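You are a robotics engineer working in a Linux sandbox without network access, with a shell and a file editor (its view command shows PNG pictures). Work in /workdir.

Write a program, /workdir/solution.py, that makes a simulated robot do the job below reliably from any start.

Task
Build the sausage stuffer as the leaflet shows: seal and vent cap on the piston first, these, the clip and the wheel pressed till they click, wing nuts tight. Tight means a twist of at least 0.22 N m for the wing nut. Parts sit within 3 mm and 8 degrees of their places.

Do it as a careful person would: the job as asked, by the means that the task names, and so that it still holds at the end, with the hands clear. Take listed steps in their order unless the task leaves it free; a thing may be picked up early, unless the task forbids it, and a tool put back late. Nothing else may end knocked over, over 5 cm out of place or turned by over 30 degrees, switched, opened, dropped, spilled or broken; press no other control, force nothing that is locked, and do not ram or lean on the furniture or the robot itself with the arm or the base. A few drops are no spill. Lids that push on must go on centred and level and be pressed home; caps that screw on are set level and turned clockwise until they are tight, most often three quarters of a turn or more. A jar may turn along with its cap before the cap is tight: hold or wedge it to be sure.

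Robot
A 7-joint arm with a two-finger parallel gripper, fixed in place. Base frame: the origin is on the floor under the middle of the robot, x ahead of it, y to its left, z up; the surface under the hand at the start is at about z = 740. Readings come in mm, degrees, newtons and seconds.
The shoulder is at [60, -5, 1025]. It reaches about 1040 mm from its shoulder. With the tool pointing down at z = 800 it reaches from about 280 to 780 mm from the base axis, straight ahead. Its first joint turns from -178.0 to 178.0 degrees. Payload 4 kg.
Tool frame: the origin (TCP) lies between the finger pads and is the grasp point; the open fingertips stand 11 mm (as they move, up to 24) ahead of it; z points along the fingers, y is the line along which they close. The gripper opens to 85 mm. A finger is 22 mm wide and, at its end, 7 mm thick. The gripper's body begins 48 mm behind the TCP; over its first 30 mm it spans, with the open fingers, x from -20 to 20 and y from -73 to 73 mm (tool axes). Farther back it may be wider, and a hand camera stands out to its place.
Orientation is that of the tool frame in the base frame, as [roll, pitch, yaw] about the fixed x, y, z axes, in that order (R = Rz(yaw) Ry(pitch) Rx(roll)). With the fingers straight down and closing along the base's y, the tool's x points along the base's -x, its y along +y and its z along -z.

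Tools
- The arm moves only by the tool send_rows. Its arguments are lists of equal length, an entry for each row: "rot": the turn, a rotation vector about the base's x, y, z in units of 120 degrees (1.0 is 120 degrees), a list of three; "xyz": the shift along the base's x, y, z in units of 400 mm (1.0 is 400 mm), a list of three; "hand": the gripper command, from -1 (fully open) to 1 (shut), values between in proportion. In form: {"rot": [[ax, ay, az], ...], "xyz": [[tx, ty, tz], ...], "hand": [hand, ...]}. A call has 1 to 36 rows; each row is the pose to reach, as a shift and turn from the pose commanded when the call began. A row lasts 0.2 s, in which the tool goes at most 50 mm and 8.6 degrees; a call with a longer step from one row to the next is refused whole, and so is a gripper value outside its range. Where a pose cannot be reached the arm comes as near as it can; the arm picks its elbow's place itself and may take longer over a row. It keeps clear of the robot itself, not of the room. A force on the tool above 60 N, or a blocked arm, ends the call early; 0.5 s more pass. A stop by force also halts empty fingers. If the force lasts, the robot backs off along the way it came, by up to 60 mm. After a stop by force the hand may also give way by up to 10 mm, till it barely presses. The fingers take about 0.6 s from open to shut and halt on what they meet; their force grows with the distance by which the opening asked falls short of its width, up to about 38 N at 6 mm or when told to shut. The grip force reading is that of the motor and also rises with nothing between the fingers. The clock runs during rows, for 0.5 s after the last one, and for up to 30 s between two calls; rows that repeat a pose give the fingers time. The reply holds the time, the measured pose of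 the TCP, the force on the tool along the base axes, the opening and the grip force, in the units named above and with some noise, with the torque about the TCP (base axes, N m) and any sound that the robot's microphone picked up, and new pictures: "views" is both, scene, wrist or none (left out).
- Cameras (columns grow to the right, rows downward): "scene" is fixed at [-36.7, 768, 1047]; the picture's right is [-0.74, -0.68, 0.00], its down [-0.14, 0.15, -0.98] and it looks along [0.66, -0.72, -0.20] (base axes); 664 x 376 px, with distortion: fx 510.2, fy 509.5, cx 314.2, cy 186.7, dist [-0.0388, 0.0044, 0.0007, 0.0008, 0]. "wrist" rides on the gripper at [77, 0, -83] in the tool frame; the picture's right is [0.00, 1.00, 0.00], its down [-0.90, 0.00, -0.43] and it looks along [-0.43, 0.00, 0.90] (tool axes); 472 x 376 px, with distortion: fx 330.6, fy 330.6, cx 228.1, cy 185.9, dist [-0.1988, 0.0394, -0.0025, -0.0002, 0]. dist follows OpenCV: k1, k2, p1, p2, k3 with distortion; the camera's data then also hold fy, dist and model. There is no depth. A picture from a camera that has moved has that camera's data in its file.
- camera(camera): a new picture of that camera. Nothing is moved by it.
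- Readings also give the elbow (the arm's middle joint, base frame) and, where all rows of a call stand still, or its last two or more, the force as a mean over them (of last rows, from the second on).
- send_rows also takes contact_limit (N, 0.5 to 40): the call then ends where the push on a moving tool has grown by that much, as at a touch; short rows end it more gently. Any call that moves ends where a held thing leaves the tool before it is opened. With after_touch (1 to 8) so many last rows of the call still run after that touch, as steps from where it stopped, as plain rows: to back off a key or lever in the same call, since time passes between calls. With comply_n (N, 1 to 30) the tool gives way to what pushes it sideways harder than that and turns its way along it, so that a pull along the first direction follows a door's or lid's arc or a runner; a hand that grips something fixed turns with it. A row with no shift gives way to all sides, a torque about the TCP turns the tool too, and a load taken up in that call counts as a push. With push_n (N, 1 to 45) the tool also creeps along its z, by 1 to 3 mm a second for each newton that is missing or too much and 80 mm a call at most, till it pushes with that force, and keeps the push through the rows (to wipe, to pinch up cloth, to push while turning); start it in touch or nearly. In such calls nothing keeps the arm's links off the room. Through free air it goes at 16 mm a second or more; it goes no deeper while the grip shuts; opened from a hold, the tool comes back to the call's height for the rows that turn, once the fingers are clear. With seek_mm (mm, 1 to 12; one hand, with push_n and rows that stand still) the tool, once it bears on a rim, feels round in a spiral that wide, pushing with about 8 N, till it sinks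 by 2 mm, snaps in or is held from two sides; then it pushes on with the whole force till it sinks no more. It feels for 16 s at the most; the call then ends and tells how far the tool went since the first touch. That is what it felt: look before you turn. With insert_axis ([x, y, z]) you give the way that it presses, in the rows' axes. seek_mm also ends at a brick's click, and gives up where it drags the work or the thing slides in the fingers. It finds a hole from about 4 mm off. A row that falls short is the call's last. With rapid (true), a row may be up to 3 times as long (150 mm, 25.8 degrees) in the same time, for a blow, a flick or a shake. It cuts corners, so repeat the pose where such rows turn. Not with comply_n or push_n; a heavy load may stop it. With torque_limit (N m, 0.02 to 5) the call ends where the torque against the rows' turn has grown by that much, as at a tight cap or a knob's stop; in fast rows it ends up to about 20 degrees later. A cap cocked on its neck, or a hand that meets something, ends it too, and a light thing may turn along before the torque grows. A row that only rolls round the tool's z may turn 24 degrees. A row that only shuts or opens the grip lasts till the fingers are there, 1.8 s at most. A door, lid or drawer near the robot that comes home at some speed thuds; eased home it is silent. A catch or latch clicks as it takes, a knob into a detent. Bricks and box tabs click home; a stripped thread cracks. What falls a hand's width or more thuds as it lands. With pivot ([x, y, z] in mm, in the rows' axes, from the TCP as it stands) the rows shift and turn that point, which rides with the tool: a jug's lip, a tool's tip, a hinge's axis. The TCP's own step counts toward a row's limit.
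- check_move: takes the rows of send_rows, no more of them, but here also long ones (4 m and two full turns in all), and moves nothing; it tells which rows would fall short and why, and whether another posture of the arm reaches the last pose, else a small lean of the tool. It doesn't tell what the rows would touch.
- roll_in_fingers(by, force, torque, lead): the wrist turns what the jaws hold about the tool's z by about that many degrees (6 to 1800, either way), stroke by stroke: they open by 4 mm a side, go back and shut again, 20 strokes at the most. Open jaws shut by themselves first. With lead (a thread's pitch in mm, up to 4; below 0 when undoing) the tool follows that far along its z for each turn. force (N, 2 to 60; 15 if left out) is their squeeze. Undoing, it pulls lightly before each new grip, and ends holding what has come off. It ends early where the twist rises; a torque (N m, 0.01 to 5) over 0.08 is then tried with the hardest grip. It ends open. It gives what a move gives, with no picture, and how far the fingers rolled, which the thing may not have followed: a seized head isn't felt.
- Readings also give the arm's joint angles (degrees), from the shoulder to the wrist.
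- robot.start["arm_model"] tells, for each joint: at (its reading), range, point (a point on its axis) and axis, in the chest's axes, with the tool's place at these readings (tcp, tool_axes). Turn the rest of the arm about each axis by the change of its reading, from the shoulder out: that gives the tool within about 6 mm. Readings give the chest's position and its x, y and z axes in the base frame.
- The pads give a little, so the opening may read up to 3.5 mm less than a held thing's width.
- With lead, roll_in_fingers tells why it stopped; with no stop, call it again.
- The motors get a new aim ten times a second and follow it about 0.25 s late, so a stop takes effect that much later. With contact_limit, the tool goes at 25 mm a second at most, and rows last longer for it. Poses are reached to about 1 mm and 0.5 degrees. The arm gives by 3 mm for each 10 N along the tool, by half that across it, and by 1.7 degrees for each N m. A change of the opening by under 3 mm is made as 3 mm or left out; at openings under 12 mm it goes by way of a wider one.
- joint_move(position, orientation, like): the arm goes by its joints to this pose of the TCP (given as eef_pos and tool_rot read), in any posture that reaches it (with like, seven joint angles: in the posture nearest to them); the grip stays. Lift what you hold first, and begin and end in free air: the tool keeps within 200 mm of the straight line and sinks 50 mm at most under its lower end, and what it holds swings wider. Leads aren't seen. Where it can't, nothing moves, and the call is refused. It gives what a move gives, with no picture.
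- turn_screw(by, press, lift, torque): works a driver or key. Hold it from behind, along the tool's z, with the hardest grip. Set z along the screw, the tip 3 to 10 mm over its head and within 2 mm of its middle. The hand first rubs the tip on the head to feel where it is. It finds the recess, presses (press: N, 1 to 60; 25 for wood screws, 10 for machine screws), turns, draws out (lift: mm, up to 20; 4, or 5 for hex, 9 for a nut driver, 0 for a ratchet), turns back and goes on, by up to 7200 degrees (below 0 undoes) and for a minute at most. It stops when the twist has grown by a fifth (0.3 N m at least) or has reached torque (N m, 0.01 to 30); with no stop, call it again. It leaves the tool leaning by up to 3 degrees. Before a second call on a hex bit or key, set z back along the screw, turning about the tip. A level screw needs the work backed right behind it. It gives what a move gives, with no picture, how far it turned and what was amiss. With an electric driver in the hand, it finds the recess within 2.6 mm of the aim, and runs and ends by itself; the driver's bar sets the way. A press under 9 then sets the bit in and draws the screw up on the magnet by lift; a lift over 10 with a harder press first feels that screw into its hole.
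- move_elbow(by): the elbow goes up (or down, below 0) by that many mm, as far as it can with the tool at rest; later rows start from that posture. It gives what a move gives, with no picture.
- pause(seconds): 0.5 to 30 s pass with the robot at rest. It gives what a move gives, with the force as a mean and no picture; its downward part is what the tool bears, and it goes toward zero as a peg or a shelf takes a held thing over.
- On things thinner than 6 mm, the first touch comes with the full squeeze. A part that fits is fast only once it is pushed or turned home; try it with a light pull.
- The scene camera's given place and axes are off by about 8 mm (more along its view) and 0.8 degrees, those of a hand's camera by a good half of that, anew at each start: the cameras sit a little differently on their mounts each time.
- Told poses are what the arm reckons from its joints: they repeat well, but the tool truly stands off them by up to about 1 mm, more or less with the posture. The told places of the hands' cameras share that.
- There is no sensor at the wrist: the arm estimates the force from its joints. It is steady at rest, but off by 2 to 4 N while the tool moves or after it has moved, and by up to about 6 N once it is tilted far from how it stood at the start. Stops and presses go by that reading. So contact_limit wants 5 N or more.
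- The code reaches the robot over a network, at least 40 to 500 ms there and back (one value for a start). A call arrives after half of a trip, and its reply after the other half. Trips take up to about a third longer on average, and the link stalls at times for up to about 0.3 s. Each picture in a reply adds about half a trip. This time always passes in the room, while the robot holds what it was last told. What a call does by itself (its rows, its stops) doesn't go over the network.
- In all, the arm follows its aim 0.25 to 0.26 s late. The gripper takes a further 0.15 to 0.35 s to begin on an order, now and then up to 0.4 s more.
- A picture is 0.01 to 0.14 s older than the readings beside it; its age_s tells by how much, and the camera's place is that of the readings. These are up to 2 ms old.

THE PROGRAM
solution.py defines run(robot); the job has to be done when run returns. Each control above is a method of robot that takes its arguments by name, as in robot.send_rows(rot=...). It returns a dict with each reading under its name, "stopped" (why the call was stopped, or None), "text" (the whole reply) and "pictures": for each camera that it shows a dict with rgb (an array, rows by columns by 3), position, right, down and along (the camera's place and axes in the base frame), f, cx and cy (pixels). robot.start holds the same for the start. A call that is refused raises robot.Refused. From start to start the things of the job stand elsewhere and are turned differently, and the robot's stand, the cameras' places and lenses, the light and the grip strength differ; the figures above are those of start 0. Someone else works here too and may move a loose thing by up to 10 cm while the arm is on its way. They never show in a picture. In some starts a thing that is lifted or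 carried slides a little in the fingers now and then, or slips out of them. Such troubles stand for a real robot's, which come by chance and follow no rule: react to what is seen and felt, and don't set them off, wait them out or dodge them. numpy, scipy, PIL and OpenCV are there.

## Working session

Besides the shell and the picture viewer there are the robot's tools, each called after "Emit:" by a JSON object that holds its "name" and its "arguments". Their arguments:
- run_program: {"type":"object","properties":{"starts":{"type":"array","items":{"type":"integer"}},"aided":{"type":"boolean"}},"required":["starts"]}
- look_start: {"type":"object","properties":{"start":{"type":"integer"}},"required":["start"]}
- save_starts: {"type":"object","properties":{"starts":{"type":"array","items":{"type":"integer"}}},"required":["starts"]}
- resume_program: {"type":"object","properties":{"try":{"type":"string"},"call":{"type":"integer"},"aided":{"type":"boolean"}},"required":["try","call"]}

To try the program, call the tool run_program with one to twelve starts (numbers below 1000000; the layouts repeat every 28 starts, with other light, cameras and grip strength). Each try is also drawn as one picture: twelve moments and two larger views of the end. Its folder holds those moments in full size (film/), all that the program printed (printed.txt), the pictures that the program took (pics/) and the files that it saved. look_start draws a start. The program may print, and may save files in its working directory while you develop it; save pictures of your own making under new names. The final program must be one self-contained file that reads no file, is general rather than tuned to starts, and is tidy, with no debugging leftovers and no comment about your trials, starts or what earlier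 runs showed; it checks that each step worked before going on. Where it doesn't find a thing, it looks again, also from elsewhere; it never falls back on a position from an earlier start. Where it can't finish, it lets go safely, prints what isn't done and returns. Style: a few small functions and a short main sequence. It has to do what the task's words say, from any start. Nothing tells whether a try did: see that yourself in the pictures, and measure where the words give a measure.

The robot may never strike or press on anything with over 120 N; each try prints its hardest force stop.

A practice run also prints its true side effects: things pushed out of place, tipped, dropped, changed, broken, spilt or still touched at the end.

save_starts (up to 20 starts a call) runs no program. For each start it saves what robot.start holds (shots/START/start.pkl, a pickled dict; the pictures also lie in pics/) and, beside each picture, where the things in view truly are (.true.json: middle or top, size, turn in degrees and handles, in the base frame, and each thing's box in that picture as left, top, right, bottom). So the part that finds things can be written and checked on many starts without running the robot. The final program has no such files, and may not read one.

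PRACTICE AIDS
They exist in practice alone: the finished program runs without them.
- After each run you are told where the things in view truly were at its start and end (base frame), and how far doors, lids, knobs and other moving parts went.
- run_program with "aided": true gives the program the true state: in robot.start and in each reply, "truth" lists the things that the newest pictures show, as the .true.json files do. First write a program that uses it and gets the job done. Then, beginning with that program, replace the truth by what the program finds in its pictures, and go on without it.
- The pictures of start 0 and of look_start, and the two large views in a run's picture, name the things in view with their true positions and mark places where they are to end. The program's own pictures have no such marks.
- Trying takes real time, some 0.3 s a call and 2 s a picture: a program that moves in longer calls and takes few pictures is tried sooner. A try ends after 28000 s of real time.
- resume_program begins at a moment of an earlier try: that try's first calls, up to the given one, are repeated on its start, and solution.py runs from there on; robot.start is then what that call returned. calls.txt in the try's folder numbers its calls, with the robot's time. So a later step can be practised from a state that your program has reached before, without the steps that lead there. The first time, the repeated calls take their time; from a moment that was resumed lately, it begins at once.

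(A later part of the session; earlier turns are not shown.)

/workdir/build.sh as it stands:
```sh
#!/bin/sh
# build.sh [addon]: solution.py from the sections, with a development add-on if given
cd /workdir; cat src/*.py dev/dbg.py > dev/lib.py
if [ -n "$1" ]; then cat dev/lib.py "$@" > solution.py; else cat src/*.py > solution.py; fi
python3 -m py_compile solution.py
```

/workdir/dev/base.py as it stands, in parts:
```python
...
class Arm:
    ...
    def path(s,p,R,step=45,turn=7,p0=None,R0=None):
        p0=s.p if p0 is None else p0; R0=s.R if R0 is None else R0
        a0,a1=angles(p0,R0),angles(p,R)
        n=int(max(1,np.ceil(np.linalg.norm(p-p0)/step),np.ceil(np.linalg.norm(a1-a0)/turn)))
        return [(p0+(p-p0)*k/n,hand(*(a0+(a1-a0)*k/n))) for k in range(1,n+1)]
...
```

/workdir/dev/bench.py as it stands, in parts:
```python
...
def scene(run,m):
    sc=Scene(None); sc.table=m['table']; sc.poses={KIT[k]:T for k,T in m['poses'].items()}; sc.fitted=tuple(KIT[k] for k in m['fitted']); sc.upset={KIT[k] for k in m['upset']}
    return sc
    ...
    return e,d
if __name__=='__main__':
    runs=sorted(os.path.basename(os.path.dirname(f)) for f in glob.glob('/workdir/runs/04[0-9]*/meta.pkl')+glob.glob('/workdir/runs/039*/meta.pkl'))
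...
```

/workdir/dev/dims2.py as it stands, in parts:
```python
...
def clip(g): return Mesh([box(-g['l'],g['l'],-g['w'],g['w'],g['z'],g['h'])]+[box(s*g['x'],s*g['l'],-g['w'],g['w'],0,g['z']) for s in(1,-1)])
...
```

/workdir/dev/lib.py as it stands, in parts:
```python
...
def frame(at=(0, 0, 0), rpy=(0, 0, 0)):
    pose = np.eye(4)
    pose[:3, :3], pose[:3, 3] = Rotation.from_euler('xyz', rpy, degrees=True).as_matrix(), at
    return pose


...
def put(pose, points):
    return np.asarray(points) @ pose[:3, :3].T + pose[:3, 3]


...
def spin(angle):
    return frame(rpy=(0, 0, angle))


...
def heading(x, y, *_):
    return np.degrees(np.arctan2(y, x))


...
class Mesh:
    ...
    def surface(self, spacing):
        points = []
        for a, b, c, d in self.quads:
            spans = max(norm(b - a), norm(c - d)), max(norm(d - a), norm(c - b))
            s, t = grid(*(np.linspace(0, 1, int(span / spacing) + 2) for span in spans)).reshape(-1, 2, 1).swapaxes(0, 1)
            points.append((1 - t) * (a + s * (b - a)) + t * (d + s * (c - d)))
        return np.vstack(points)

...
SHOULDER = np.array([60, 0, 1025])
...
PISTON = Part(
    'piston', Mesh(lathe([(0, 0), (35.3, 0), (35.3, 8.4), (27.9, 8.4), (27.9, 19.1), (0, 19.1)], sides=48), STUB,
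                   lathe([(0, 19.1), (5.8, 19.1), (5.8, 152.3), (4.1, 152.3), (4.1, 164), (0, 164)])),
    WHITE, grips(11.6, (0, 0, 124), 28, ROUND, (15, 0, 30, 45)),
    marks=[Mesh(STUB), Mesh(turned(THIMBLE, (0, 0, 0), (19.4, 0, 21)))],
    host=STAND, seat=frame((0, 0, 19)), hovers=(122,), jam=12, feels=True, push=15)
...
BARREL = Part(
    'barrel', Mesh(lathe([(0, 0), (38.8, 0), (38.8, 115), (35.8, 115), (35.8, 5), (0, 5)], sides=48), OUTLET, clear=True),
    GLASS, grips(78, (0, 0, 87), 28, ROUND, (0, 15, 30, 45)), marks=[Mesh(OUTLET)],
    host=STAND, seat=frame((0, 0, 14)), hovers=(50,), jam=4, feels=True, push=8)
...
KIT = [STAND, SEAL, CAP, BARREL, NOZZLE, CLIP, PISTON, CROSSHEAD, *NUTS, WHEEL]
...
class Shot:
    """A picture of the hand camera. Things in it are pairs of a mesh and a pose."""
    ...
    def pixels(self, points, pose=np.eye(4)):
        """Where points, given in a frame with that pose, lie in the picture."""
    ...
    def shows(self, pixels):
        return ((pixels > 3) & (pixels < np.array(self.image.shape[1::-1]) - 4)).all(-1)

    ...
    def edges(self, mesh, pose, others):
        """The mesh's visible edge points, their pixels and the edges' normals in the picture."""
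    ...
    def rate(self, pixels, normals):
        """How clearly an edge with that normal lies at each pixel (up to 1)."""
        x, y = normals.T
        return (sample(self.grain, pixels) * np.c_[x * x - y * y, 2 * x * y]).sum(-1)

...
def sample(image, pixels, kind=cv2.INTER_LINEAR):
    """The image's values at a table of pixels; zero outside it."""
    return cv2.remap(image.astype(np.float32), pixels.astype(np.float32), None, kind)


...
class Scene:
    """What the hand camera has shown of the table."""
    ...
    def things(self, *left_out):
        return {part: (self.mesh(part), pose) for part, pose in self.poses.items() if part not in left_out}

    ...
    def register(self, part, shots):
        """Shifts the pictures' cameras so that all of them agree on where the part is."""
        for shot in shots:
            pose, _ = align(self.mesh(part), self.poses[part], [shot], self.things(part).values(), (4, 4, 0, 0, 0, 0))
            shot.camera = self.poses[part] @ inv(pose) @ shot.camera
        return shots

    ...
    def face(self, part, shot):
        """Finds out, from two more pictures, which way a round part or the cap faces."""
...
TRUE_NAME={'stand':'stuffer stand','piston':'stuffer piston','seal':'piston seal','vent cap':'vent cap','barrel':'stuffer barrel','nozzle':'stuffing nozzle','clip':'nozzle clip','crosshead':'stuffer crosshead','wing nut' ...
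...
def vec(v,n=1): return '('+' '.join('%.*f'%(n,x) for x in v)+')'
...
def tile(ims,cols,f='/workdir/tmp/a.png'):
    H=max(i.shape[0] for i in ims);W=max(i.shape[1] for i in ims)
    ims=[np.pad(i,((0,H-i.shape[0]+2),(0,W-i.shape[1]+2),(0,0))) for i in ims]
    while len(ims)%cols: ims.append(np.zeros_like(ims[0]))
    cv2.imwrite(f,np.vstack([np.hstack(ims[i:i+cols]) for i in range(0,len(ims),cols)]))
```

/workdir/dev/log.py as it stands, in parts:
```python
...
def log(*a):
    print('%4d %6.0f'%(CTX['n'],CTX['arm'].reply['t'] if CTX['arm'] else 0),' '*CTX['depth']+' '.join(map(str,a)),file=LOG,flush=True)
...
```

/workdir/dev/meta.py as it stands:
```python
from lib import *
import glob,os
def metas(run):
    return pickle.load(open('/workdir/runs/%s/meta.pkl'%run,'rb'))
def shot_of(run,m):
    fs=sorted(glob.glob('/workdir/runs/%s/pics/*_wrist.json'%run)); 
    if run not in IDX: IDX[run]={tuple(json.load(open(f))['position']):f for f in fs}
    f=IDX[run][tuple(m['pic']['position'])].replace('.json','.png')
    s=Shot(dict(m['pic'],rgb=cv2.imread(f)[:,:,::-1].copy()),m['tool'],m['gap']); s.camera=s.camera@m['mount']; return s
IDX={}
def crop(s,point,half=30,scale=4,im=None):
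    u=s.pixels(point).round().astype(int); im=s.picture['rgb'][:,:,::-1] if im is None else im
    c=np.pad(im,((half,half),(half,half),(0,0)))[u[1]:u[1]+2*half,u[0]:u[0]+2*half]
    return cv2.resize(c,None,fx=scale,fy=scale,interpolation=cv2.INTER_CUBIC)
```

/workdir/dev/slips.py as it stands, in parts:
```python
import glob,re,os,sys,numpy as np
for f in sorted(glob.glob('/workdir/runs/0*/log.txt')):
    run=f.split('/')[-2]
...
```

```bash
cd /workdir/dev; export OMP_NUM_THREADS=1 OPENBLAS_NUM_THREADS=1; cat > ob.py <<'EOF'
# cases for face(): triples of shots
from meta import *
from bench import scene
import re
def triples(name,k):
    out=[]
    for f in sorted(glob.glob('/workdir/runs/*/meta.pkl')):
        run=os.path.basename(os.path.dirname(f)); lf=os.path.dirname(f)+'/log.txt'
        if not os.path.exists(lf): continue
        from collections import Counter
        ns=Counter(int(l.split()[0]) for l in open(lf) if 'align '+name+' ' in l)
        try: M=metas(run)
        except Exception as e: continue
        for i,m in enumerate(M):
            if ns.get(m['n'],0)==4 and i>=2 and k in m['poses'] and 'upset' in m:
                t=[t for mm in M[i-2:i+1] for t in mm['truth'] or [] if t['name']==TRUE_NAME[name]]
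                if t and t[0]['tilt']<5: out.append((run,i,t[0]))
    return out
if __name__=='__main__':
    for name,p in (('barrel',BARREL),('piston',PISTON)):
        C=triples(name,KIT.index(p)); print(name,len(C)); pickle.dump(C,open('/workdir/tmp/face_%s.pkl'%name,'wb'))
EOF
python3 ob.py; cd ..; ls runs | tail -80 | tr '\n' ' '
```

```text
barrel 97
piston 612
057_start130 057_start131 057_start132 057_start133 058_start129 059_start129 060_start0 061_start110 061_start111 061_start114 061_start115 061_start125 061_start126 061_start127 061_start128 061_start129 061_start130 061_start22 061_start25 062_start0 062_start10 062_start14 062_start20 062_start3 062_start7 063_start0 063_start14 063_start20 063_start25 063_start3 063_start7 064_start14 064_start17 064_start25 064_start3 064_start7 064_start9 065_start14 065_start3 066_start17 067_start17 067_start25 068_start0 068_start14 068_start3 068_start7 069_start0 069_start10 069_start14 069_start21 069_start3 069_start7 070_start134 070_start135 070_start136 070_start137 070_start138 070_start139 070_start140 070_start141 070_start142 070_start143 070_start144 070_start145 071_start134 072_start134 073_start134 074_start134 075_start146 075_start147 075_start148 075_start149 075_start150 075_start151 075_start152 075_start153 075_start154 075_start155 075_start156 075_start157 
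```

```bash
cd /workdir/dev; export OMP_NUM_THREADS=1 OPENBLAS_NUM_THREADS=1; cat > ob2.py <<'EOF'
from meta import *
from bench import scene
C=pickle.load(open('/workdir/tmp/face_barrel.pkl','rb')); out=[]
for run,i,t in C:
    M=metas(run)
    try: shots=[shot_of(run,m) for m in M[i-2:i+1]]
    except KeyError: continue
    sc=scene(run,M[i]); shots=sc.register(BARREL,shots); pose=sc.poses[BARREL]
    pose=frame(pose[:3,3],(0,0,t['yaw'])); others=list(sc.things(BARREL).values())
    out.append((run,i,pose,[(s.picture,s.tool,M[i]['gap'],s.camera) for s in shots],{KIT.index(p):T for p,T in sc.poses.items()},M[i]['fitted'],M[i]['table']))
pickle.dump(out,open('/workdir/tmp/face_barrel2.pkl','wb')); print(len(out))
EOF
python3 ob2.py; cat > ob3.py <<'EOF'
from meta import *
def load():
    for run,i,pose,S,poses,fitted,table in pickle.load(open('/workdir/tmp/face_barrel2.pkl','rb')):
        shots=[]
        for pic,tool,gap,cam in S: s=Shot(pic,tool,gap); s.camera=cam; shots.append(s)
        sc=Scene(None); sc.table=table; sc.poses={KIT[k]:T for k,T in poses.items()}; sc.fitted=tuple(KIT[k] for k in fitted)
        yield run,i,pose,shots,sc
A=np.arange(-180,180,3)
def edge(mark,pose,shots,others):
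    seen=[(shot,*shot.edges(mark,pose,[(BARREL.mesh,pose),*others])[1:]) for shot in shots]
    return [(shot.rate(pixels[None],normals)-0.25).sum() if len(pixels) else 0 for shot,pixels,normals in seen]
if __name__=='__main__':
    R=[];ims=[]
    for run,i,pose,shots,sc in load():
        others=list(sc.things(BARREL).values())
        E=np.array([edge(BARREL.marks[0],pose@spin(a),shots,others) for a in A]); e=E.sum(1)
        near=abs(A)<=6; far=abs(A)>12
        rel=(heading(*pose[:,0])-90-heading(*pose[:3,3]-SHOULDER)+180)%360-180
        R.append((e[near].max()-e[far].max(),run,i,e[near].max(),e[far].max(),A[far][e[far].argmax()],A[near][e[near].argmax()],E[near][e[near].argmax()],rel,shots,pose))
    R.sort(key=lambda r:r[0])
    for r in R[:24]: print('%.1f %s %d true %.1f false %.1f at %d (near %d)'%r[:7],vec(r[7]),'rel %.0f'%r[8])
    print(np.percentile([r[0] for r in R],[10,25,50,75]))
    for r in R[:6]:
        for s in r[9]: ims.append(crop(s,put(r[10],(0,0,40)),90,2))
    tile(ims,6)
EOF
python3 ob3.py
```

```text
97
-3.1 075_start153 102 true -0.2 false 2.8 at 33 (near 0) (13.2 -15.9 2.5) rel 69
2.2 045_start13 135 true 33.7 false 31.5 at 81 (near 0) (11.9 -6.6 28.5) rel -158
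2.9 061_start125 58 true 4.5 false 1.5 at 36 (near 0) (17.3 -18.1 5.2) rel 69
3.6 061_start128 53 true 34.3 false 30.7 at -180 (near 0) (7.5 4.2 22.6) rel -171
13.8 056_start113 38 true 15.9 false 2.1 at 75 (near 0) (16.6 6.5 -7.3) rel 28
13.9 056_start110 58 true 18.1 false 4.2 at 153 (near 0) (-7.7 -0.2 26.0) rel 131
15.4 061_start126 40 true 20.4 false 5.0 at 153 (near 0) (14.6 10.9 -5.1) rel 20
18.0 056_start110 56 true 2.1 false -16.0 at -60 (near 0) (26.7 -16.9 -7.8) rel 131
19.1 045_start1 72 true 17.0 false -2.0 at 75 (near 0) (11.5 8.1 -2.5) rel 28
19.5 056_start121 52 true 23.6 false 4.1 at 15 (near 0) (12.9 15.1 -4.4) rel 102
19.5 075_start147 60 true 13.3 false -6.1 at -69 (near 0) (6.9 -3.1 9.6) rel 87
21.9 075_start154 42 true 33.5 false 11.6 at 153 (near 0) (27.0 9.3 -2.8) rel -76
23.0 045_start8 130 true 29.8 false 6.8 at -93 (near 0) (4.6 -5.5 30.8) rel 166
23.6 056_start119 58 true 24.4 false 0.8 at 15 (near 0) (22.0 -4.6 7.0) rel 77
24.1 061_start129 44 true 24.4 false 0.3 at -42 (near 0) (2.5 -4.6 26.5) rel 166
25.1 056_start119 54 true 27.7 false 2.5 at 66 (near 0) (17.8 12.2 -2.4) rel 36
26.1 075_start154 38 true 22.4 false -3.7 at 84 (near 0) (14.4 9.5 -1.5) rel 20
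26.5 045_start13 117 true 35.6 false 9.1 at -84 (near 0) (14.5 26.6 -5.5) rel -30
27.3 056_start111 73 true 31.3 false 3.9 at 15 (near 0) (24.7 -0.7 7.3) rel 74
28.4 061_start25 56 true 35.5 false 7.1 at -30 (near 0) (-1.0 3.3 33.2) rel -180
28.5 075_start150 42 true 34.0 false 5.6 at -57 (near 0) (-5.5 10.4 29.1) rel 162
28.5 045_start4 100 true 32.3 false 3.9 at 15 (near 0) (9.3 8.2 14.8) rel 85
28.6 056_start116 50 true 39.0 false 10.4 at 15 (near 0) (13.5 13.5 12.1) rel 85
28.7 056_start115 62 true 15.9 false -12.8 at -27 (near 0) (2.0 14.5 -0.6) rel -168
[19.48445872 28.74553382 40.63452123 51.17086385]
```

View /workdir/tmp/a.png

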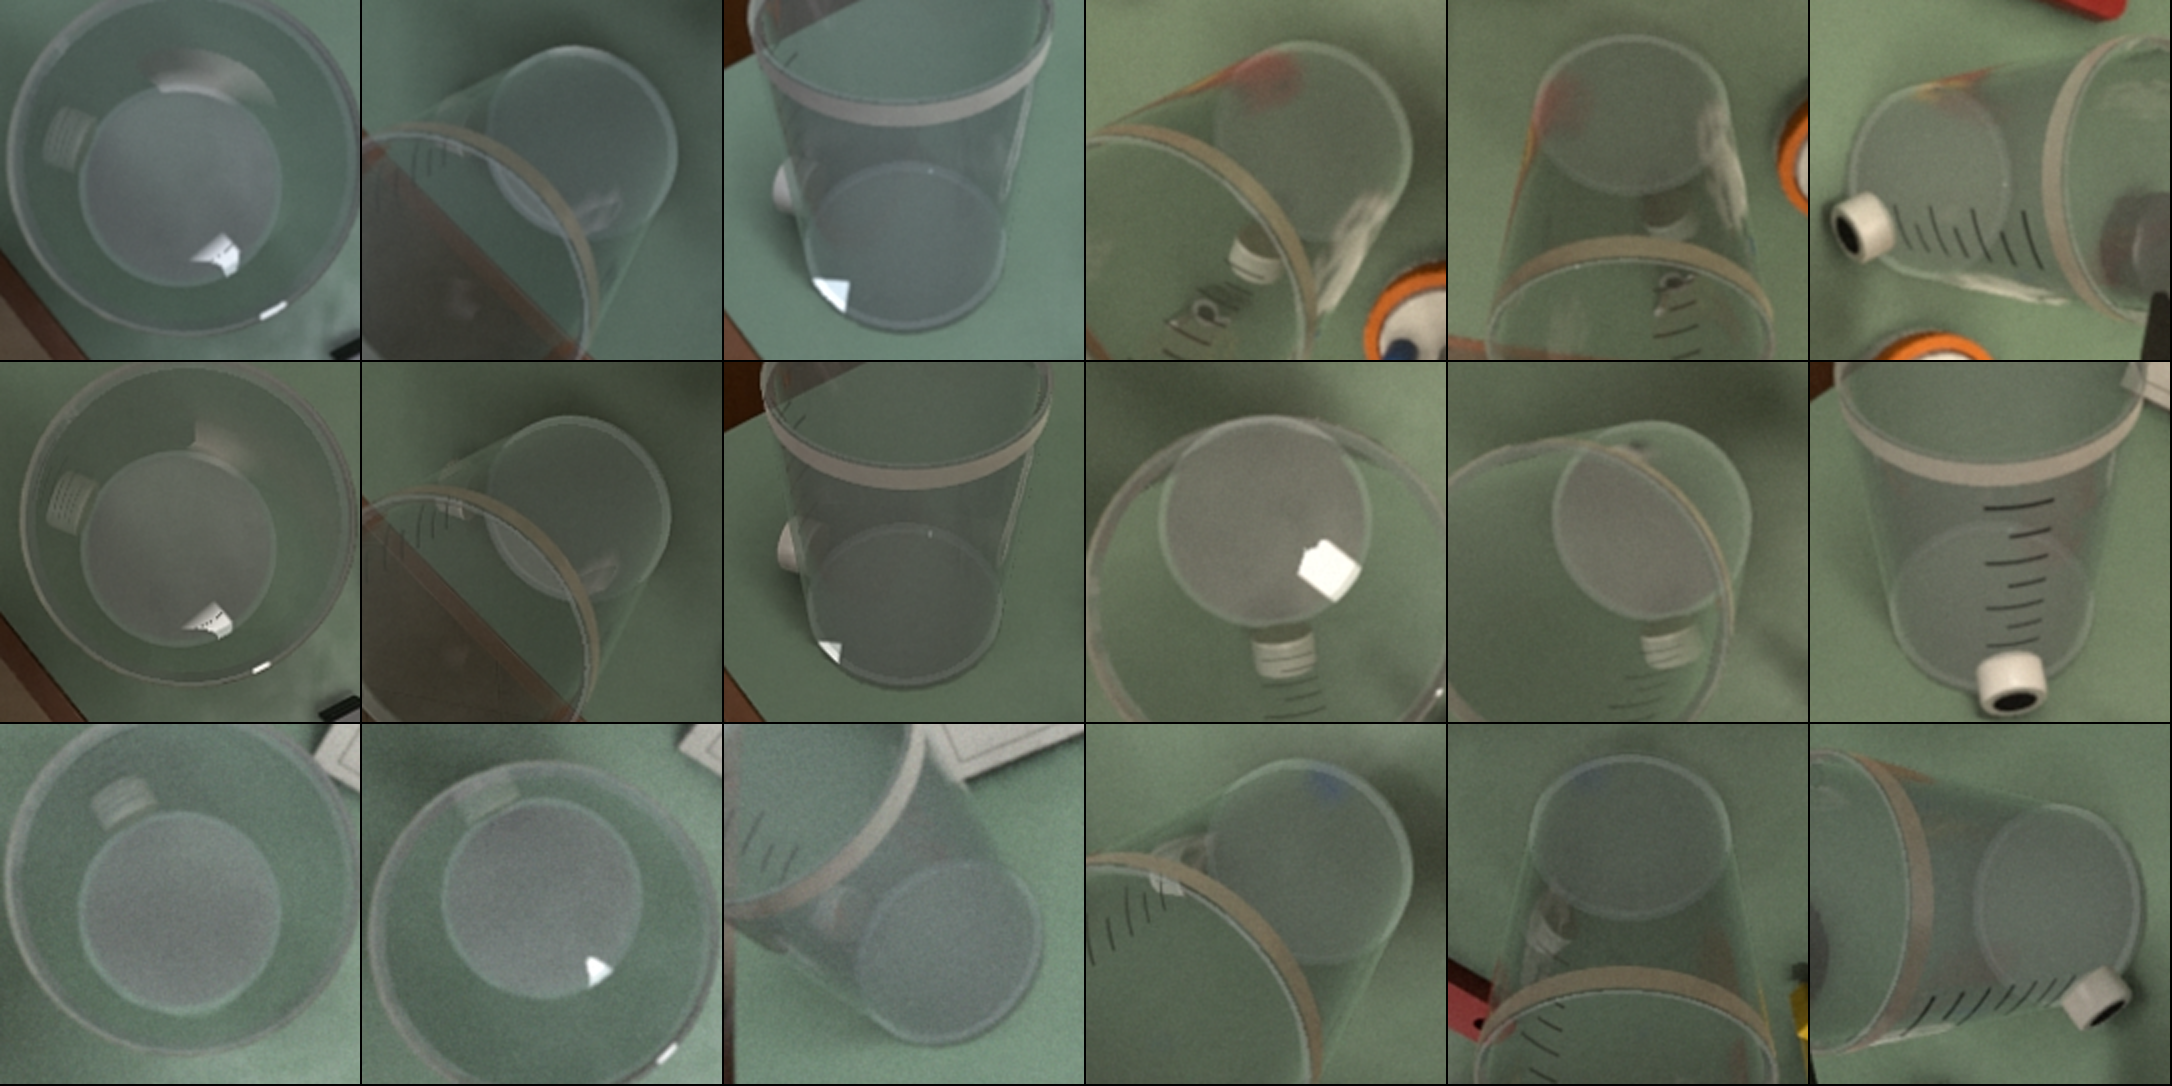

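```bash
cd /workdir/dev; export OMP_NUM_THREADS=1 OPENBLAS_NUM_THREADS=1; cat > ob4.py <<'EOF'
from ob3 import *
D=[]
pts=BARREL.marks[0].surface(3); pts=pts[(pts[:,1]<-41)]
for run,i,pose,shots,sc in load():
    others=list(sc.things(BARREL).values())
    E=np.array([edge(BARREL.marks[0],pose@spin(a),shots,others) for a in A])
    N=np.array([[len(s.edges(BARREL.marks[0],pose@spin(a),[(BARREL.mesh,pose),*others])[0]) for s in shots] for a in A])
    P=np.array([put(pose@spin(a),pts) for a in A])
    T=[]
    for s in shots:
        u=s.pixels(P); c=np.log((sample(s.image,u)+6)/(sc.table+6)); T.append((c,s.shows(u)))
    D.append((run,i,E,N,T))
pickle.dump(D,open('/workdir/tmp/ob4.pkl','wb'))
EOF
time python3 ob4.py; cat > ob5.py <<'EOF'
import pickle,numpy as np
D=pickle.load(open('/workdir/tmp/ob4.pkl','rb')); A=np.arange(-180,180,3); near=abs(A)<=6; far=abs(A)>12
def rep(name,f):
    R=[];err=[]
    for run,i,E,N,T in D:
        e=f(E,N,T); R.append((e[near].max()-e[far].max())/ (e[near].max()-np.median(e))); err.append(abs(A[e.argmax()]))
    print('%-30s'%name,np.round(np.sort(R)[:8],2),'med %.2f'%np.median(R),'err',sorted(err)[-4:])
rep('edge',lambda E,N,T:E.sum(1))
rep('edge clip0',lambda E,N,T:E.clip(0).sum(1))
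rep('edge clip-5',lambda E,N,T:E.clip(-5).sum(1))
for b in (0,.1,.15): rep('edge bias %g'%b,lambda E,N,T:(E+N*(.25-b)).sum(1))
def tone(T,k,lo,hi):
    out=[]
    for c,sh in T:
        r,g,b=np.moveaxis(c,-1,0); v={'r':r,'g':g,'rg':r-g,'p':r+b-2*g,'min':np.minimum(np.minimum(r,g),b)}[k]
        v=(v-np.median(v)).clip(lo,hi)*sh; out.append(v.mean(1))
    return np.array(out).T
for k in ('r','rg','p','min'):
    for hi in (.15,.3,.6):
        rep('%s %g'%(k,hi),lambda E,N,T:tone(T,k,-hi,hi).sum(1))
for k,hi in (('r',.3),('r',.6),('min',.3),('p',.15)):
    for w in (20,40,80):
        rep('edge+%d %s %g'%(w,k,hi),lambda E,N,T:E.sum(1)+w/hi*tone(T,k,-hi,hi).sum(1))
EOF
python3 ob5.py
```

```text
edge                           [-0.1   0.03  0.06  0.09  0.21  0.31  0.34  0.37] med 0.56 err [np.int64(0), np.int64(3), np.int64(3), np.int64(33)]
edge clip0                     [-0.33 -0.25 -0.21  0.04  0.11  0.12  0.13  0.15] med 0.59 err [np.int64(6), np.int64(36), np.int64(69), np.int64(177)]
edge clip-5                    [-0.08 -0.04  0.03  0.08  0.12  0.17  0.2   0.22] med 0.59 err [np.int64(3), np.int64(3), np.int64(48), np.int64(177)]
edge bias 0                    [0.   0.13 0.13 0.18 0.27 0.33 0.38 0.4 ] med 0.60 err [np.int64(3), np.int64(3), np.int64(3), np.int64(6)]
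edge bias 0.1                  [-0.03  0.09  0.11  0.14  0.25  0.32  0.38  0.4 ] med 0.59 err [np.int64(3), np.int64(3), np.int64(6), np.int64(33)]
edge bias 0.15                 [-0.06  0.07  0.09  0.12  0.24  0.32  0.38  0.39] med 0.58 err [np.int64(3), np.int64(3), np.int64(3), np.int64(33)]
r 0.15                         [-113.9    -3.4    -3.38   -1.91   -1.5    -1.38   -0.92   -0.6 ] med 0.22 err [np.int64(126), np.int64(138), np.int64(138), np.int64(165)]
r 0.3                          [-16.16  -3.11  -2.41  -1.59  -1.35  -0.85  -0.52  -0.49] med 0.34 err [np.int64(123), np.int64(129), np.int64(138), np.int64(144)]
r 0.6                          [-16.33  -4.06  -2.56  -1.48  -1.34  -0.95  -0.48  -0.16] med 0.38 err [np.int64(114), np.int64(123), np.int64(129), np.int64(138)]
rg 0.15                        [-0.01  0.06  0.06  0.09  0.11  0.15  0.19  0.2 ] med 0.38 err [np.int64(3), np.int64(3), np.int64(3), np.int64(150)]
rg 0.3                         [-0.69 -0.21 -0.09  0.06  0.09  0.11  0.13  0.19] med 0.38 err [np.int64(3), np.int64(45), np.int64(54), np.int64(147)]
rg 0.6                         [-1.75 -0.54 -0.23  0.06  0.09  0.11  0.13  0.19] med 0.38 err [np.int64(3), np.int64(45), np.int64(54), np.int64(144)]
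p 0.15                         [0.09 0.1  0.11 0.11 0.14 0.15 0.15 0.17] med 0.37 err [np.int64(3), np.int64(3), np.int64(3), np.int64(3)]
p 0.3                          [-0.14  0.02  0.08  0.1   0.1   0.13  0.14  0.14] med 0.39 err [np.int64(3), np.int64(3), np.int64(3), np.int64(147)]
p 0.6                          [-0.92  0.01  0.08  0.1   0.1   0.13  0.14  0.14] med 0.39 err [np.int64(3), np.int64(3), np.int64(3), np.int64(144)]
min 0.15                       [-68.82 -22.38 -17.63  -7.6   -3.01  -2.97  -2.61  -2.22] med 0.02 err [np.int64(171), np.int64(171), np.int64(174), np.int64(177)]
min 0.3                        [-16.78  -8.8   -5.47  -5.18  -3.67  -2.16  -2.07  -2.  ] med 0.17 err [np.int64(159), np.int64(159), np.int64(171), np.int64(171)]
min 0.6                        [-148.5   -33.89  -19.95   -6.95   -4.55   -4.52   -4.5    -3.41] med 0.21 err [np.int64(153), np.int64(156), np.int64(171), np.int64(171)]
edge+20 r 0.3                  [0.15 0.2  0.25 0.27 0.28 0.29 0.29 0.37] med 0.60 err [np.int64(0), np.int64(0), np.int64(0), np.int64(0)]
edge+40 r 0.3                  [0.   0.04 0.06 0.1  0.18 0.29 0.29 0.34] med 0.55 err [np.int64(0), np.int64(0), np.int64(0), np.int64(0)]
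edge+80 r 0.3                  [-0.48 -0.3  -0.15 -0.14 -0.05  0.18  0.23  0.24] med 0.50 err [np.int64(78), np.int64(90), np.int64(93), np.int64(114)]
edge+20 r 0.6                  [0.1  0.23 0.26 0.3  0.33 0.36 0.36 0.38] med 0.60 err [np.int64(0), np.int64(0), np.int64(0), np.int64(0)]
edge+40 r 0.6                  [0.16 0.22 0.25 0.27 0.27 0.29 0.3  0.36] med 0.60 err [np.int64(0), np.int64(0), np.int64(0), np.int64(0)]
edge+80 r 0.6                  [-0.02  0.03  0.1   0.1   0.19  0.3   0.31  0.31] med 0.56 err [np.int64(0), np.int64(0), np.int64(0), np.int64(39)]
edge+20 min 0.3                [-0.04  0.03  0.07  0.13  0.15  0.15  0.15  0.21] med 0.54 err [np.int64(0), np.int64(0), np.int64(0), np.int64(168)]
edge+40 min 0.3                [-0.33 -0.28 -0.27 -0.23 -0.23 -0.18 -0.04  0.01] med 0.49 err [np.int64(93), np.int64(96), np.int64(120), np.int64(168)]
edge+80 min 0.3                [-2.92 -1.53 -1.12 -0.97 -0.86 -0.68 -0.56 -0.36] med 0.40 err [np.int64(144), np.int64(150), np.int64(168), np.int64(180)]
edge+20 p 0.15                 [0.19 0.31 0.36 0.43 0.43 0.45 0.46 0.48] med 0.68 err [np.int64(0), np.int64(0), np.int64(3), np.int64(3)]
edge+40 p 0.15                 [0.21 0.33 0.36 0.37 0.4  0.41 0.43 0.43] med 0.63 err [np.int64(0), np.int64(0), np.int64(0), np.int64(3)]
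edge+80 p 0.15                 [0.19 0.24 0.26 0.27 0.31 0.35 0.37 0.39] med 0.55 err [np.int64(0), np.int64(0), np.int64(0), np.int64(0)]
real	2m22.061s
user	2m21.059s
sys	0m0.348s
```

```bash
cd /workdir/dev; export OMP_NUM_THREADS=1 OPENBLAS_NUM_THREADS=1; cat > ob6.py <<'EOF'
import pickle,numpy as np
D=pickle.load(open('/workdir/tmp/ob4.pkl','rb')); A=np.arange(-180,180,3); near=abs(A)<=6; far=abs(A)>12
def rep(name,f):
    R=[];err=[]
    for run,i,E,N,T in D:
        e=f(E,N,T); R.append((e[near].max()-e[far].max())/ (e[near].max()-np.median(e))); err.append(int(abs(A[e.argmax()])))
    print('%-30s'%name,np.round(np.sort(R)[:8],2),'med %.2f'%np.median(R),'err',sorted(err)[-4:],D[np.argmin(R)][:2])
def tone(T,lo,hi):
    out=[]
    for c,sh in T:
        r,g,b=np.moveaxis(c,-1,0); v=r+b-2*g
        out.append((v.clip(lo,hi)*sh).mean(1))
    return np.array(out).T
print(np.percentile([np.median((c[60,:,0]+c[60,:,2]-2*c[60,:,1])) for d in D for c,sh in d[4]],[1,10,50,90,99]))
print(np.percentile([np.median((c[...,0]+c[...,2]-2*c[...,1])) for d in D for c,sh in d[4]],[1,10,50,90,99]))
for lo,hi in ((0,.2),(0,.25),(0,.3),(0,.4),(-1,.3),(.1,.3)):
    for w in (100,150,250):
        for b in (.25,.1):
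            rep('%g %g w%d b%g'%(lo,hi,w,b),lambda E,N,T:(E+N*(.25-b)).sum(1)+w*tone(T,lo,hi).sum(1))
EOF
python3 ob6.py
cd ../runs; for p in seal "vent cap" barrel nozzle clip piston crosshead "wing nut" wheel; do echo -n "$p: "; cat 05[5-9]*/log.txt 06*/log.txt 075*/log.txt 2>/dev/null | awk -v p="$p" '/ confirm /{c=index($0,"confirm " p)>0} /align/&&c{l=$0} /-> 1/&&c{match(l,/d \([^)]*\)/); split(substr(l,RSTART+3,RLENGTH-4),a," "); print a[3]; c=0}' | sort -g | awk '{v[NR]=$1} END{print NR, v[1], v[2], v[int(NR/2)], v[NR-3], v[NR-2], v[NR-1], v[NR]}'; done
```

```text
[0.06948205 0.11141816 0.18058139 0.23090842 0.25867043]
[-0.0285732  -0.00166082  0.01687106  0.04144681  0.0807337 ]
0 0.2 w100 b0.25               [0.14 0.26 0.34 0.37 0.41 0.44 0.44 0.47] med 0.68 err [0, 0, 3, 3] ('075_start153', 102)
0 0.2 w100 b0.1                [0.16 0.29 0.35 0.41 0.43 0.46 0.47 0.47] med 0.69 err [0, 0, 3, 3] ('075_start153', 102)
0 0.2 w150 b0.25               [0.18 0.32 0.39 0.41 0.42 0.42 0.46 0.47] med 0.69 err [0, 0, 3, 3] ('075_start153', 102)
0 0.2 w150 b0.1                [0.19 0.34 0.39 0.4  0.43 0.43 0.46 0.47] med 0.69 err [0, 0, 3, 3] ('075_start153', 102)
0 0.2 w250 b0.25               [0.15 0.32 0.36 0.37 0.4  0.4  0.42 0.44] med 0.64 err [0, 0, 0, 3] ('075_start153', 102)
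0 0.2 w250 b0.1                [0.16 0.32 0.37 0.37 0.39 0.41 0.43 0.45] med 0.64 err [0, 0, 3, 3] ('075_start153', 102)
0 0.25 w100 b0.25              [0.14 0.26 0.34 0.38 0.41 0.42 0.44 0.46] med 0.68 err [0, 0, 3, 3] ('075_start153', 102)
0 0.25 w100 b0.1               [0.15 0.29 0.35 0.41 0.42 0.43 0.46 0.46] med 0.69 err [0, 0, 3, 3] ('075_start153', 102)
0 0.25 w150 b0.25              [0.17 0.32 0.36 0.38 0.39 0.42 0.46 0.46] med 0.67 err [0, 0, 3, 3] ('075_start153', 102)
0 0.25 w150 b0.1               [0.18 0.34 0.35 0.39 0.39 0.43 0.46 0.47] med 0.68 err [0, 0, 3, 3] ('075_start153', 102)
0 0.25 w250 b0.25              [0.14 0.28 0.31 0.37 0.38 0.39 0.42 0.43] med 0.63 err [0, 0, 0, 3] ('075_start153', 102)
0 0.25 w250 b0.1               [0.15 0.28 0.31 0.37 0.38 0.4  0.43 0.44] med 0.63 err [0, 0, 3, 3] ('075_start153', 102)
0 0.3 w100 b0.25               [0.14 0.26 0.34 0.35 0.39 0.42 0.44 0.46] med 0.68 err [0, 0, 3, 3] ('075_start153', 102)
0 0.3 w100 b0.1                [0.15 0.29 0.35 0.35 0.43 0.43 0.46 0.46] med 0.69 err [0, 0, 3, 3] ('075_start153', 102)
0 0.3 w150 b0.25               [0.17 0.28 0.32 0.38 0.39 0.42 0.46 0.46] med 0.67 err [0, 0, 3, 3] ('075_start153', 102)
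0 0.3 w150 b0.1                [0.19 0.27 0.34 0.38 0.39 0.43 0.46 0.46] med 0.68 err [0, 0, 3, 3] ('075_start153', 102)
0 0.3 w250 b0.25               [0.14 0.18 0.31 0.37 0.38 0.39 0.41 0.42] med 0.63 err [0, 0, 0, 3] ('075_start153', 102)
0 0.3 w250 b0.1                [0.15 0.18 0.31 0.37 0.38 0.41 0.43 0.43] med 0.63 err [0, 0, 3, 3] ('075_start153', 102)
0 0.4 w100 b0.25               [0.14 0.25 0.26 0.34 0.39 0.41 0.44 0.46] med 0.68 err [0, 0, 3, 3] ('075_start153', 102)
0 0.4 w100 b0.1                [0.15 0.25 0.29 0.35 0.42 0.43 0.46 0.46] med 0.69 err [0, 0, 3, 3] ('075_start153', 102)
0 0.4 w150 b0.25               [0.15 0.17 0.32 0.38 0.39 0.41 0.46 0.46] med 0.67 err [0, 0, 3, 3] ('061_start126', 44)
0 0.4 w150 b0.1                [0.14 0.19 0.34 0.38 0.39 0.42 0.46 0.46] med 0.68 err [0, 0, 3, 3] ('061_start126', 44)
0 0.4 w250 b0.25               [0.02 0.14 0.31 0.37 0.38 0.38 0.39 0.41] med 0.63 err [0, 0, 0, 3] ('061_start126', 44)
0 0.4 w250 b0.1                [0.01 0.15 0.31 0.37 0.38 0.41 0.41 0.42] med 0.63 err [0, 0, 3, 3] ('061_start126', 44)
-1 0.3 w100 b0.25              [0.16 0.27 0.33 0.34 0.4  0.43 0.44 0.46] med 0.67 err [0, 0, 3, 3] ('075_start153', 102)
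-1 0.3 w100 b0.1               [0.17 0.29 0.34 0.35 0.43 0.44 0.44 0.47] med 0.69 err [0, 0, 3, 3] ('075_start153', 102)
-1 0.3 w150 b0.25              [0.19 0.28 0.33 0.37 0.37 0.43 0.44 0.45] med 0.67 err [0, 0, 0, 3] ('075_start153', 102)
-1 0.3 w150 b0.1               [0.2  0.27 0.34 0.37 0.38 0.43 0.45 0.45] med 0.68 err [0, 0, 3, 3] ('075_start153', 102)
-1 0.3 w250 b0.25              [0.17 0.19 0.29 0.35 0.36 0.39 0.4  0.42] med 0.63 err [0, 0, 0, 3] ('075_start153', 102)
-1 0.3 w250 b0.1               [0.17 0.18 0.29 0.34 0.36 0.4  0.42 0.42] med 0.63 err [0, 0, 3, 3] ('075_start153', 102)
0.1 0.3 w100 b0.25             [-0.04  0.13  0.21  0.24  0.36  0.4   0.41  0.41] med 0.65 err [0, 3, 3, 48] ('075_start153', 102)
0.1 0.3 w100 b0.1              [-0.01  0.17  0.25  0.26  0.36  0.4   0.43  0.43] med 0.67 err [0, 3, 3, 48] ('075_start153', 102)
0.1 0.3 w150 b0.25             [-0.03  0.16  0.26  0.28  0.28  0.38  0.42  0.42] med 0.67 err [0, 3, 3, 48] ('075_start153', 102)
0.1 0.3 w150 b0.1              [-0.    0.19  0.27  0.28  0.32  0.38  0.43  0.43] med 0.68 err [0, 3, 3, 48] ('075_start153', 102)
0.1 0.3 w250 b0.25             [-0.02  0.15  0.2   0.28  0.37  0.39  0.4   0.4 ] med 0.68 err [0, 3, 3, 48] ('075_start153', 102)
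0.1 0.3 w250 b0.1              [0.01 0.14 0.23 0.29 0.38 0.41 0.43 0.43] med 0.68 err [0, 0, 3, 3] ('075_start153', 102)
seal: 94 -10.5 -10.2 -7.1 -2.4 -2.3 -1.7 6.3
vent cap: 37 -3.8 -3.6 -3.0 -0.1 -0.1 0.7 1.7
barrel: 36 -3.0 -2.9 -2.3 0.8 1.1 1.2 5.4
nozzle: 36 -3.3 -3.3 -1.3 0.3 0.4 0.5 1.2
clip: 36 -5.5 -5.3 -1.3 -0.6 -0.5 1.5 1.6
piston: 35 -1.2 -1.1 0.3 2.3 2.3 2.5 2.5
crosshead: 35 -1.1 -1.0 -0.4 0.2 0.2 0.2 0.3
wing nut: 70 5.2 5.2 7.0 8.5 8.5 8.5 8.6
wheel: 34 -0.6 -0.5 0.0 0.7 0.8 0.8 0.8
```

```bash
cd /workdir/runs; for r in 075_start153 075_start156 075_start146 075_start147 075_start148 075_start149 075_start150; do echo == $r; awk '/tamp seal/{c=1;n++} c&&n==1{print} /=====|TROUBLE|confirm/{c=0}' $r/log.txt | cut -c1-150 | head -14; done
```

```text
== 075_start153
  99    221  tamp seal
 105    234   align piston d (0.4 0.6 0.0 0.0 0.0 -0.9) m 0.72 [624.1 49.3 740.0 | 0.0 0.0 27.3] est-true (0.1 0.3 0.0) yaw 27/27 tilt 0
 112    243   lower 13
 113    246    . [616.3 54.4 779.5 | -179.9 -56.4 -33.1] F (-0.8 3.1 -3.0) Tz -0.33 gap 59.5  stopped in row 8: the force on the tool changed by 
 113    246   bear 34 (-0.1 1.3 -3.4)
 114    247    . [616.5 54.3 779.3 | -179.8 -56.6 -33.3] F (-2.6 3.0 2.7) Tz -0.34 gap 59.5   
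 115    249    . [616.6 53.8 775.4 | 179.3 -56.7 -32.5] F (-2.2 2.0 8.1) Tz -0.28 gap 69.1   
 116    251    . [617.6 55.1 777.7 | 178.7 -57.3 -32.3] F (-4.5 1.8 16.3) Tz -0.09 gap 60.5   
 117    252    . [617.8 55.0 777.4 | 178.6 -57.7 -32.2] F (-3.0 2.5 21.1) Tz -0.05 gap 60.5   
 118    254    . [618.1 55.1 777.0 | 178.1 -58.1 -31.7] F (-3.3 1.9 27.9) Tz -0.11 gap 60.5   
 119    255    . [618.1 55.0 776.9 | 178.0 -58.2 -31.6] F (-3.2 2.0 29.7) Tz -0.08 gap 60.5   
 120    256   . [611.6 54.5 794.2 | -178.0 -54.3 -34.0] F (-1.8 3.0 0.0) Tz -0.25 gap 58.2  stopped in row 2: the held thing left the tool; th 
 121    258  TROUBLE it has not clicked gap 58.2
== 075_start156
  99    197  tamp seal
 104    205   align piston d (0.3 -0.7 0.0 0.0 0.0 -1.8) m 0.72 [717.4 105.0 740.0 | 0.0 0.0 -128.5] est-true (0.4 -0.0 0.0) yaw -129/-127 tilt 0
 111    213   lower 13
 112    215    . [709.3 101.1 779.3 | 179.8 -56.8 21.6] F (-1.0 2.1 -1.0) Tz -0.15 gap 59.6  stopped in row 8: the force on the tool changed by 
 112    215   bear 34 (-0.3 2.1 -1.7)
 113    216    . [709.8 101.2 779.2 | 179.8 -57.1 21.6] F (-2.4 2.0 2.6) Tz -0.23 gap 59.6   
 114    218    . [709.9 101.2 779.0 | 179.8 -57.5 21.7] F (-4.0 1.7 8.0) Tz -0.22 gap 59.9   
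 115    219    . [710.5 102.3 776.6 | -179.4 -57.7 21.2] F (-2.3 1.9 10.7) Tz -0.29 gap 62.9   
 116    221    . [711.0 101.3 776.1 | -178.9 -58.0 20.9] F (-2.1 2.6 13.7) Tz -0.28 gap 62.9   
 117    222    . [711.4 101.4 775.8 | -178.5 -58.4 20.6] F (-2.5 2.5 18.2) Tz -0.26 gap 62.9   
 118    223    . [711.8 101.7 775.7 | -178.2 -58.7 20.3] F (-4.5 1.1 23.6) Tz -0.26 gap 62.9   
 119    224    . [712.1 101.7 775.5 | -177.9 -59.2 20.0] F (-4.1 1.5 27.5) Tz -0.27 gap 62.9   
 120    226    . [712.8 101.7 775.3 | -177.7 -59.5 19.8] F (-3.9 1.3 30.2) Tz -0.24 gap 62.9   
 121    227    . [713.0 101.8 775.3 | -177.6 -59.7 19.7] F (-2.9 0.9 32.5) Tz -0.25 gap 62.9   
== 075_start146
 101    211  tamp seal
 107    222   align piston d (0.1 -0.1 0.0 0.0 0.0 0.5) m 0.70 [653.8 153.8 740.0 | 0.0 0.0 -133.1] est-true (-0.2 -0.2 0.0) yaw -133/-134 tilt 0
 108    224   lower 13
 109    226    . [645.9 149.2 778.5 | 179.8 -56.2 32.1] F (0.4 -0.8 2.4) Tz 0.55 gap 59.6  stopped in row 8: the force on the tool changed by 
 109    226   bear 34 (0.3 -0.9 2.1)
 110    228    . [646.3 149.3 778.3 | 179.8 -56.5 32.2] F (-1.6 -1.4 7.5) Tz 0.51 gap 59.6   
 111    229    . [646.4 149.3 778.2 | 179.8 -56.9 32.2] F (-2.3 -1.6 13.2) Tz 0.54 gap 60.1   
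 112    231    . [646.9 149.3 777.9 | 179.7 -57.2 32.3] F (-4.9 -2.5 18.7) Tz 0.58 gap 60.9   
 113    232    . [646.5 149.0 776.8 | 179.9 -57.6 32.2] F (-4.2 -3.1 22.4) Tz 0.67 gap 60.9 snap  
 114    233   . [642.3 148.1 798.2 | 179.7 -54.4 31.8] F (1.2 -1.2 -0.2) Tz 0.58 gap 59.6  stopped in row 2: the held thing left the tool; th 
 115    234 ===== fit the vent cap cpu 44
== 075_start147
 172    338  tamp seal
 177    345   align piston d (-0.0 -0.4 0.0 0.0 0.0 -0.4) m 0.70 [501.7 87.3 740.0 | 0.0 0.0 70.1] est-true (-0.3 0.3 0.0) yaw 70/70 tilt 0
 178    346   lower 13
 179    349    . [494.2 93.3 779.2 | -179.5 -55.9 -35.1] F (-0.1 -1.7 2.0) Tz 0.32 gap 59.7  stopped in row 8: the force on the tool changed by 
 179    349   bear 34 (-1.3 1.3 0.6)
 180    350    . [494.4 93.2 778.9 | -179.5 -56.2 -35.1] F (-2.0 -1.0 10.3) Tz 0.25 gap 59.7   
 181    352    . [494.0 90.5 776.8 | 178.9 -56.8 -34.1] F (-1.3 -0.1 17.8) Tz 0.68 gap 65.2 snap  
 183    354 ===== fit the vent cap cpu 52
== 075_start148
 104    211  tamp seal
 108    218   REFUSED joint_move it found no way there; nothing moved {'position': [311.60170329603733, 396.6280266570318, 969.7892295640015], 'orient
 118    233   align piston d (-0.3 1.0 0.0 0.0 0.0 0.1) m 0.73 [415.2 106.3 740.0 | 0.0 0.0 55.1] est-true (-0.8 0.3 0.0) yaw 55/55 tilt 0
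 125    240   lower 13
 126    242    . [407.7 111.9 779.0 | -179.7 -55.7 -35.3] F (0.8 -1.0 4.6) Tz 0.22 gap 59.5  stopped in row 8: the force on the tool changed by 
 126    242   bear 34 (0.3 -0.7 3.1)
 127    243    . [407.7 111.8 778.7 | -179.6 -56.1 -35.5] F (0.1 -0.4 13.0) Tz 0.23 gap 59.5   
 128    244    . [407.9 111.5 778.3 | -179.2 -56.4 -35.9] F (-1.1 0.0 22.2) Tz 0.24 gap 60.1   
 129    246    . [407.6 112.1 777.3 | -179.6 -57.0 -35.6] F (-2.5 1.0 30.4) Tz 0.11 gap 60.1 snap  
 130    247   . [407.4 111.9 802.6 | -179.5 -54.9 -35.2] F (1.9 -0.1 3.7) Tz -0.07 gap 49.6  stopped in row 2: the held thing left the tool; th 
 131    248 ===== fit the vent cap cpu 44
== 075_start149
 127    250  tamp seal
 136    272   align piston d (-0.2 0.3 0.0 0.0 0.0 -0.2) m 0.69 [569.5 89.2 740.0 | 0.0 0.0 -49.0] est-true (-0.5 0.2 0.0) yaw -49/-48 tilt 0
 137    274   lower 13
 138    276    . [562.3 94.9 779.7 | -179.7 -55.9 -34.2] F (-1.1 0.5 3.3) Tz -0.02 gap 59.0  stopped in row 8: the force on the tool changed by 
 138    276   bear 34 (-1.1 0.2 1.6)
 139    277    . [562.5 94.9 779.4 | -179.6 -56.2 -34.3] F (-2.9 0.7 10.2) Tz -0.01 gap 59.8   
 140    278    . [562.7 95.2 779.2 | -179.5 -56.6 -34.5] F (-3.6 0.5 18.1) Tz -0.09 gap 60.1   
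 141    280    . [562.2 95.4 778.0 | -179.6 -56.9 -34.5] F (-4.3 0.5 23.1) Tz 0.00 gap 60.1 snap  
 143    282 ===== fit the vent cap cpu 43
== 075_start150
  94    205  tamp seal
  99    214   align piston d (0.8 1.1 0.0 0.0 0.0 -0.2) m 0.73 [714.2 72.7 740.0 | 0.0 0.0 -131.4] est-true (-0.8 0.7 0.0) yaw -131/-134 tilt 0
 107    224   lower 13
 108    226    . [705.4 69.2 779.1 | -179.7 -56.2 18.3] F (-2.4 1.5 8.2) Tz -0.04 gap 59.7   
 108    226   bear 34 (-0.2 1.1 4.2)
 109    228    . [705.9 69.3 778.8 | -179.8 -56.6 18.4] F (-3.4 0.8 12.2) Tz 0.01 gap 60.0   
 110    230    . [706.0 69.3 778.7 | -179.9 -56.9 18.5] F (-5.6 0.0 19.0) Tz -0.01 gap 60.0   
 111    231    . [706.0 69.3 778.6 | -179.9 -57.3 18.6] F (-5.5 0.5 22.2) Tz -0.08 gap 60.0   
 112    232    . [705.8 69.2 777.6 | -179.9 -57.6 18.5] F (-4.2 0.5 27.2) Tz 0.00 gap 60.0 snap  
 113    234   . [700.6 68.9 794.2 | 179.6 -54.4 18.9] F (-0.9 2.9 1.9) Tz -0.31 gap 69.2  stopped in row 2: the held thing left the tool; th 
 114    235 ===== fit the vent cap cpu 49
```

```bash
cd /workdir; cat res.sh embed.sh dev/ed.py; ls runs/075_start153 | grep -v jpg; sed -n 95,114p runs/075_start153/calls.txt | cut -c1-200; sed -n 1,60p runs/075_start153/log.txt | grep -n "seal" | cut -c1-200
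```

```text
#!/bin/sh
# res.sh state.pkl limit: a build that resumes from a saved state
cd /workdir; python3 -c "
import zlib,base64,sys
print('STATE=%r; LIMIT=$2'%base64.b64encode(zlib.compress(open('$1','rb').read())))" > tmp/state.py
./build.sh dev/log.py tmp/state.py $3
#!/bin/sh
python3 -c "print('BLOB=%r'%open('$1','rb').read())" > /workdir/dev/blob.py
def sub(f,a,b,n=1):
    f='/workdir/src/'+f if '/' not in f else f
    f+='' if f.endswith('.py') else '.py'
    s=open(f).read(); assert a in s,(f,a); open(f,'w').write(s.replace(a,b) if n==0 else s.replace(a,b,n))
calls.txt
film
film.png
log.txt
meta.pkl
pics
printed.txt
solution.py
state_0000.pkl
state_0050.pkl
state_0363.pkl
state_0582.pkl
state_0675.pkl
state_0771.pkl
state_0805.pkl
state_0841.pkl
state_2479.pkl
95 216.7 s send_rows
96 218.0 s send_rows
97 219.8 s send_rows
98 221.3 s send_rows
99 221.7 s camera
100 223.9 s send_rows
101 226.5 s send_rows
102 229.6 s joint_move
103 232.0 s joint_move
104 233.8 s send_rows
105 234.2 s camera
106 235.7 s send_rows
107 237.0 s send_rows
108 238.3 s send_rows
109 239.5 s send_rows
110 240.8 s send_rows
111 242.1 s send_rows
112 243.3 s send_rows
113 245.7 s send_rows
114 247.2 s send_rows
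18:  29     47  locate seal 0.88+0.82 0.19 0.19 [632.5 588.0 740.0 | 0.0 0.0 -0.9] 
26:  50    118 ===== fit the seal cpu 42
27:  50    118 mount seal 0
28:  50    118  fit seal
29:  50    118   fetch seal
37:  67    153    right seal
38:  67    153     find seal
39:  73    168      locate seal 0.83+0.72 0.17 0.17 0.45+0.72 [632.8 588.2 740.0 | 0.0 0.0 -3.4] est-true (0.8 0.2 -0.2) yaw -3/-40 tilt 0
40:  73    168    pick seal grip(5)
41:  73    168     take seal grip(5)
42:  79    180      align seal d (-0.0 -0.3 0.0 0.0 0.0 -0.1) m 0.75 [632.7 587.9 740.0 | 0.0 0.0 -3.4] est-true (0.7 -0.1 -0.2) yaw -3/-40 tilt 0
44:  84    190   insert seal [0.0 0.0 9.0 | 0.0 0.0 -135.0]
45:  88    201    CARRY seal checks 1 from [660.5 567.7 766.6 | -179.9 -49.6 71.3] to [597.7 27.1 945.6 | 180.0 -49.6 -32.2] q (27 70 -15 62 -62 21 98) (-21 52 -74 116 -77 -88 54) elbow 1288.0 h (22 3
46:  90    202    align seal d (-0.3 0.3 -0.7 -0.4 -1.3 0.1) m 0.71 [623.3 49.3 919.0 | 1.4 -0.0 -107.2] est-true (0.2 0.3 -1.3) yaw -107/-143 tilt 0
47:  90    202    SIGHT seal px 1.6 old est-true (0.6 -0.1 -0.6) yaw -107/-143 tilt 0 fit est-true (0.7 0.0 -0.6) yaw -107/-143 tilt 0
49:  92    210    align seal d (0.1 0.3 -0.7 0.6 0.6 0.0) m 0.63 [623.3 49.8 772.6 | -0.8 0.3 -107.4] est-true (1.3 -0.2 -1.6) yaw -107/-143 tilt 0
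50:  92    210    SIGHT seal px 0.7 old est-true (1.2 -0.4 -0.9) yaw -107/-143 tilt 0 fit est-true (1.3 -0.2 -0.9) yaw -107/-143 tilt 0
56:  95    217   IN seal (0.8 -0.2 7.3 -0.0 -0.8 0.3)
58:  98    221  confirm seal [0.0 0.0 9.0 | 0.0 0.0 -135.0]
59:  99    221   align seal d (-0.0 0.5 -7.9 -0.1 0.1 0.1) m 0.72 [623.7 49.2 749.6 | -0.1 -0.1 -106.7] est-true (-0.3 -0.8 -0.7) yaw -107/-143 tilt 0
```

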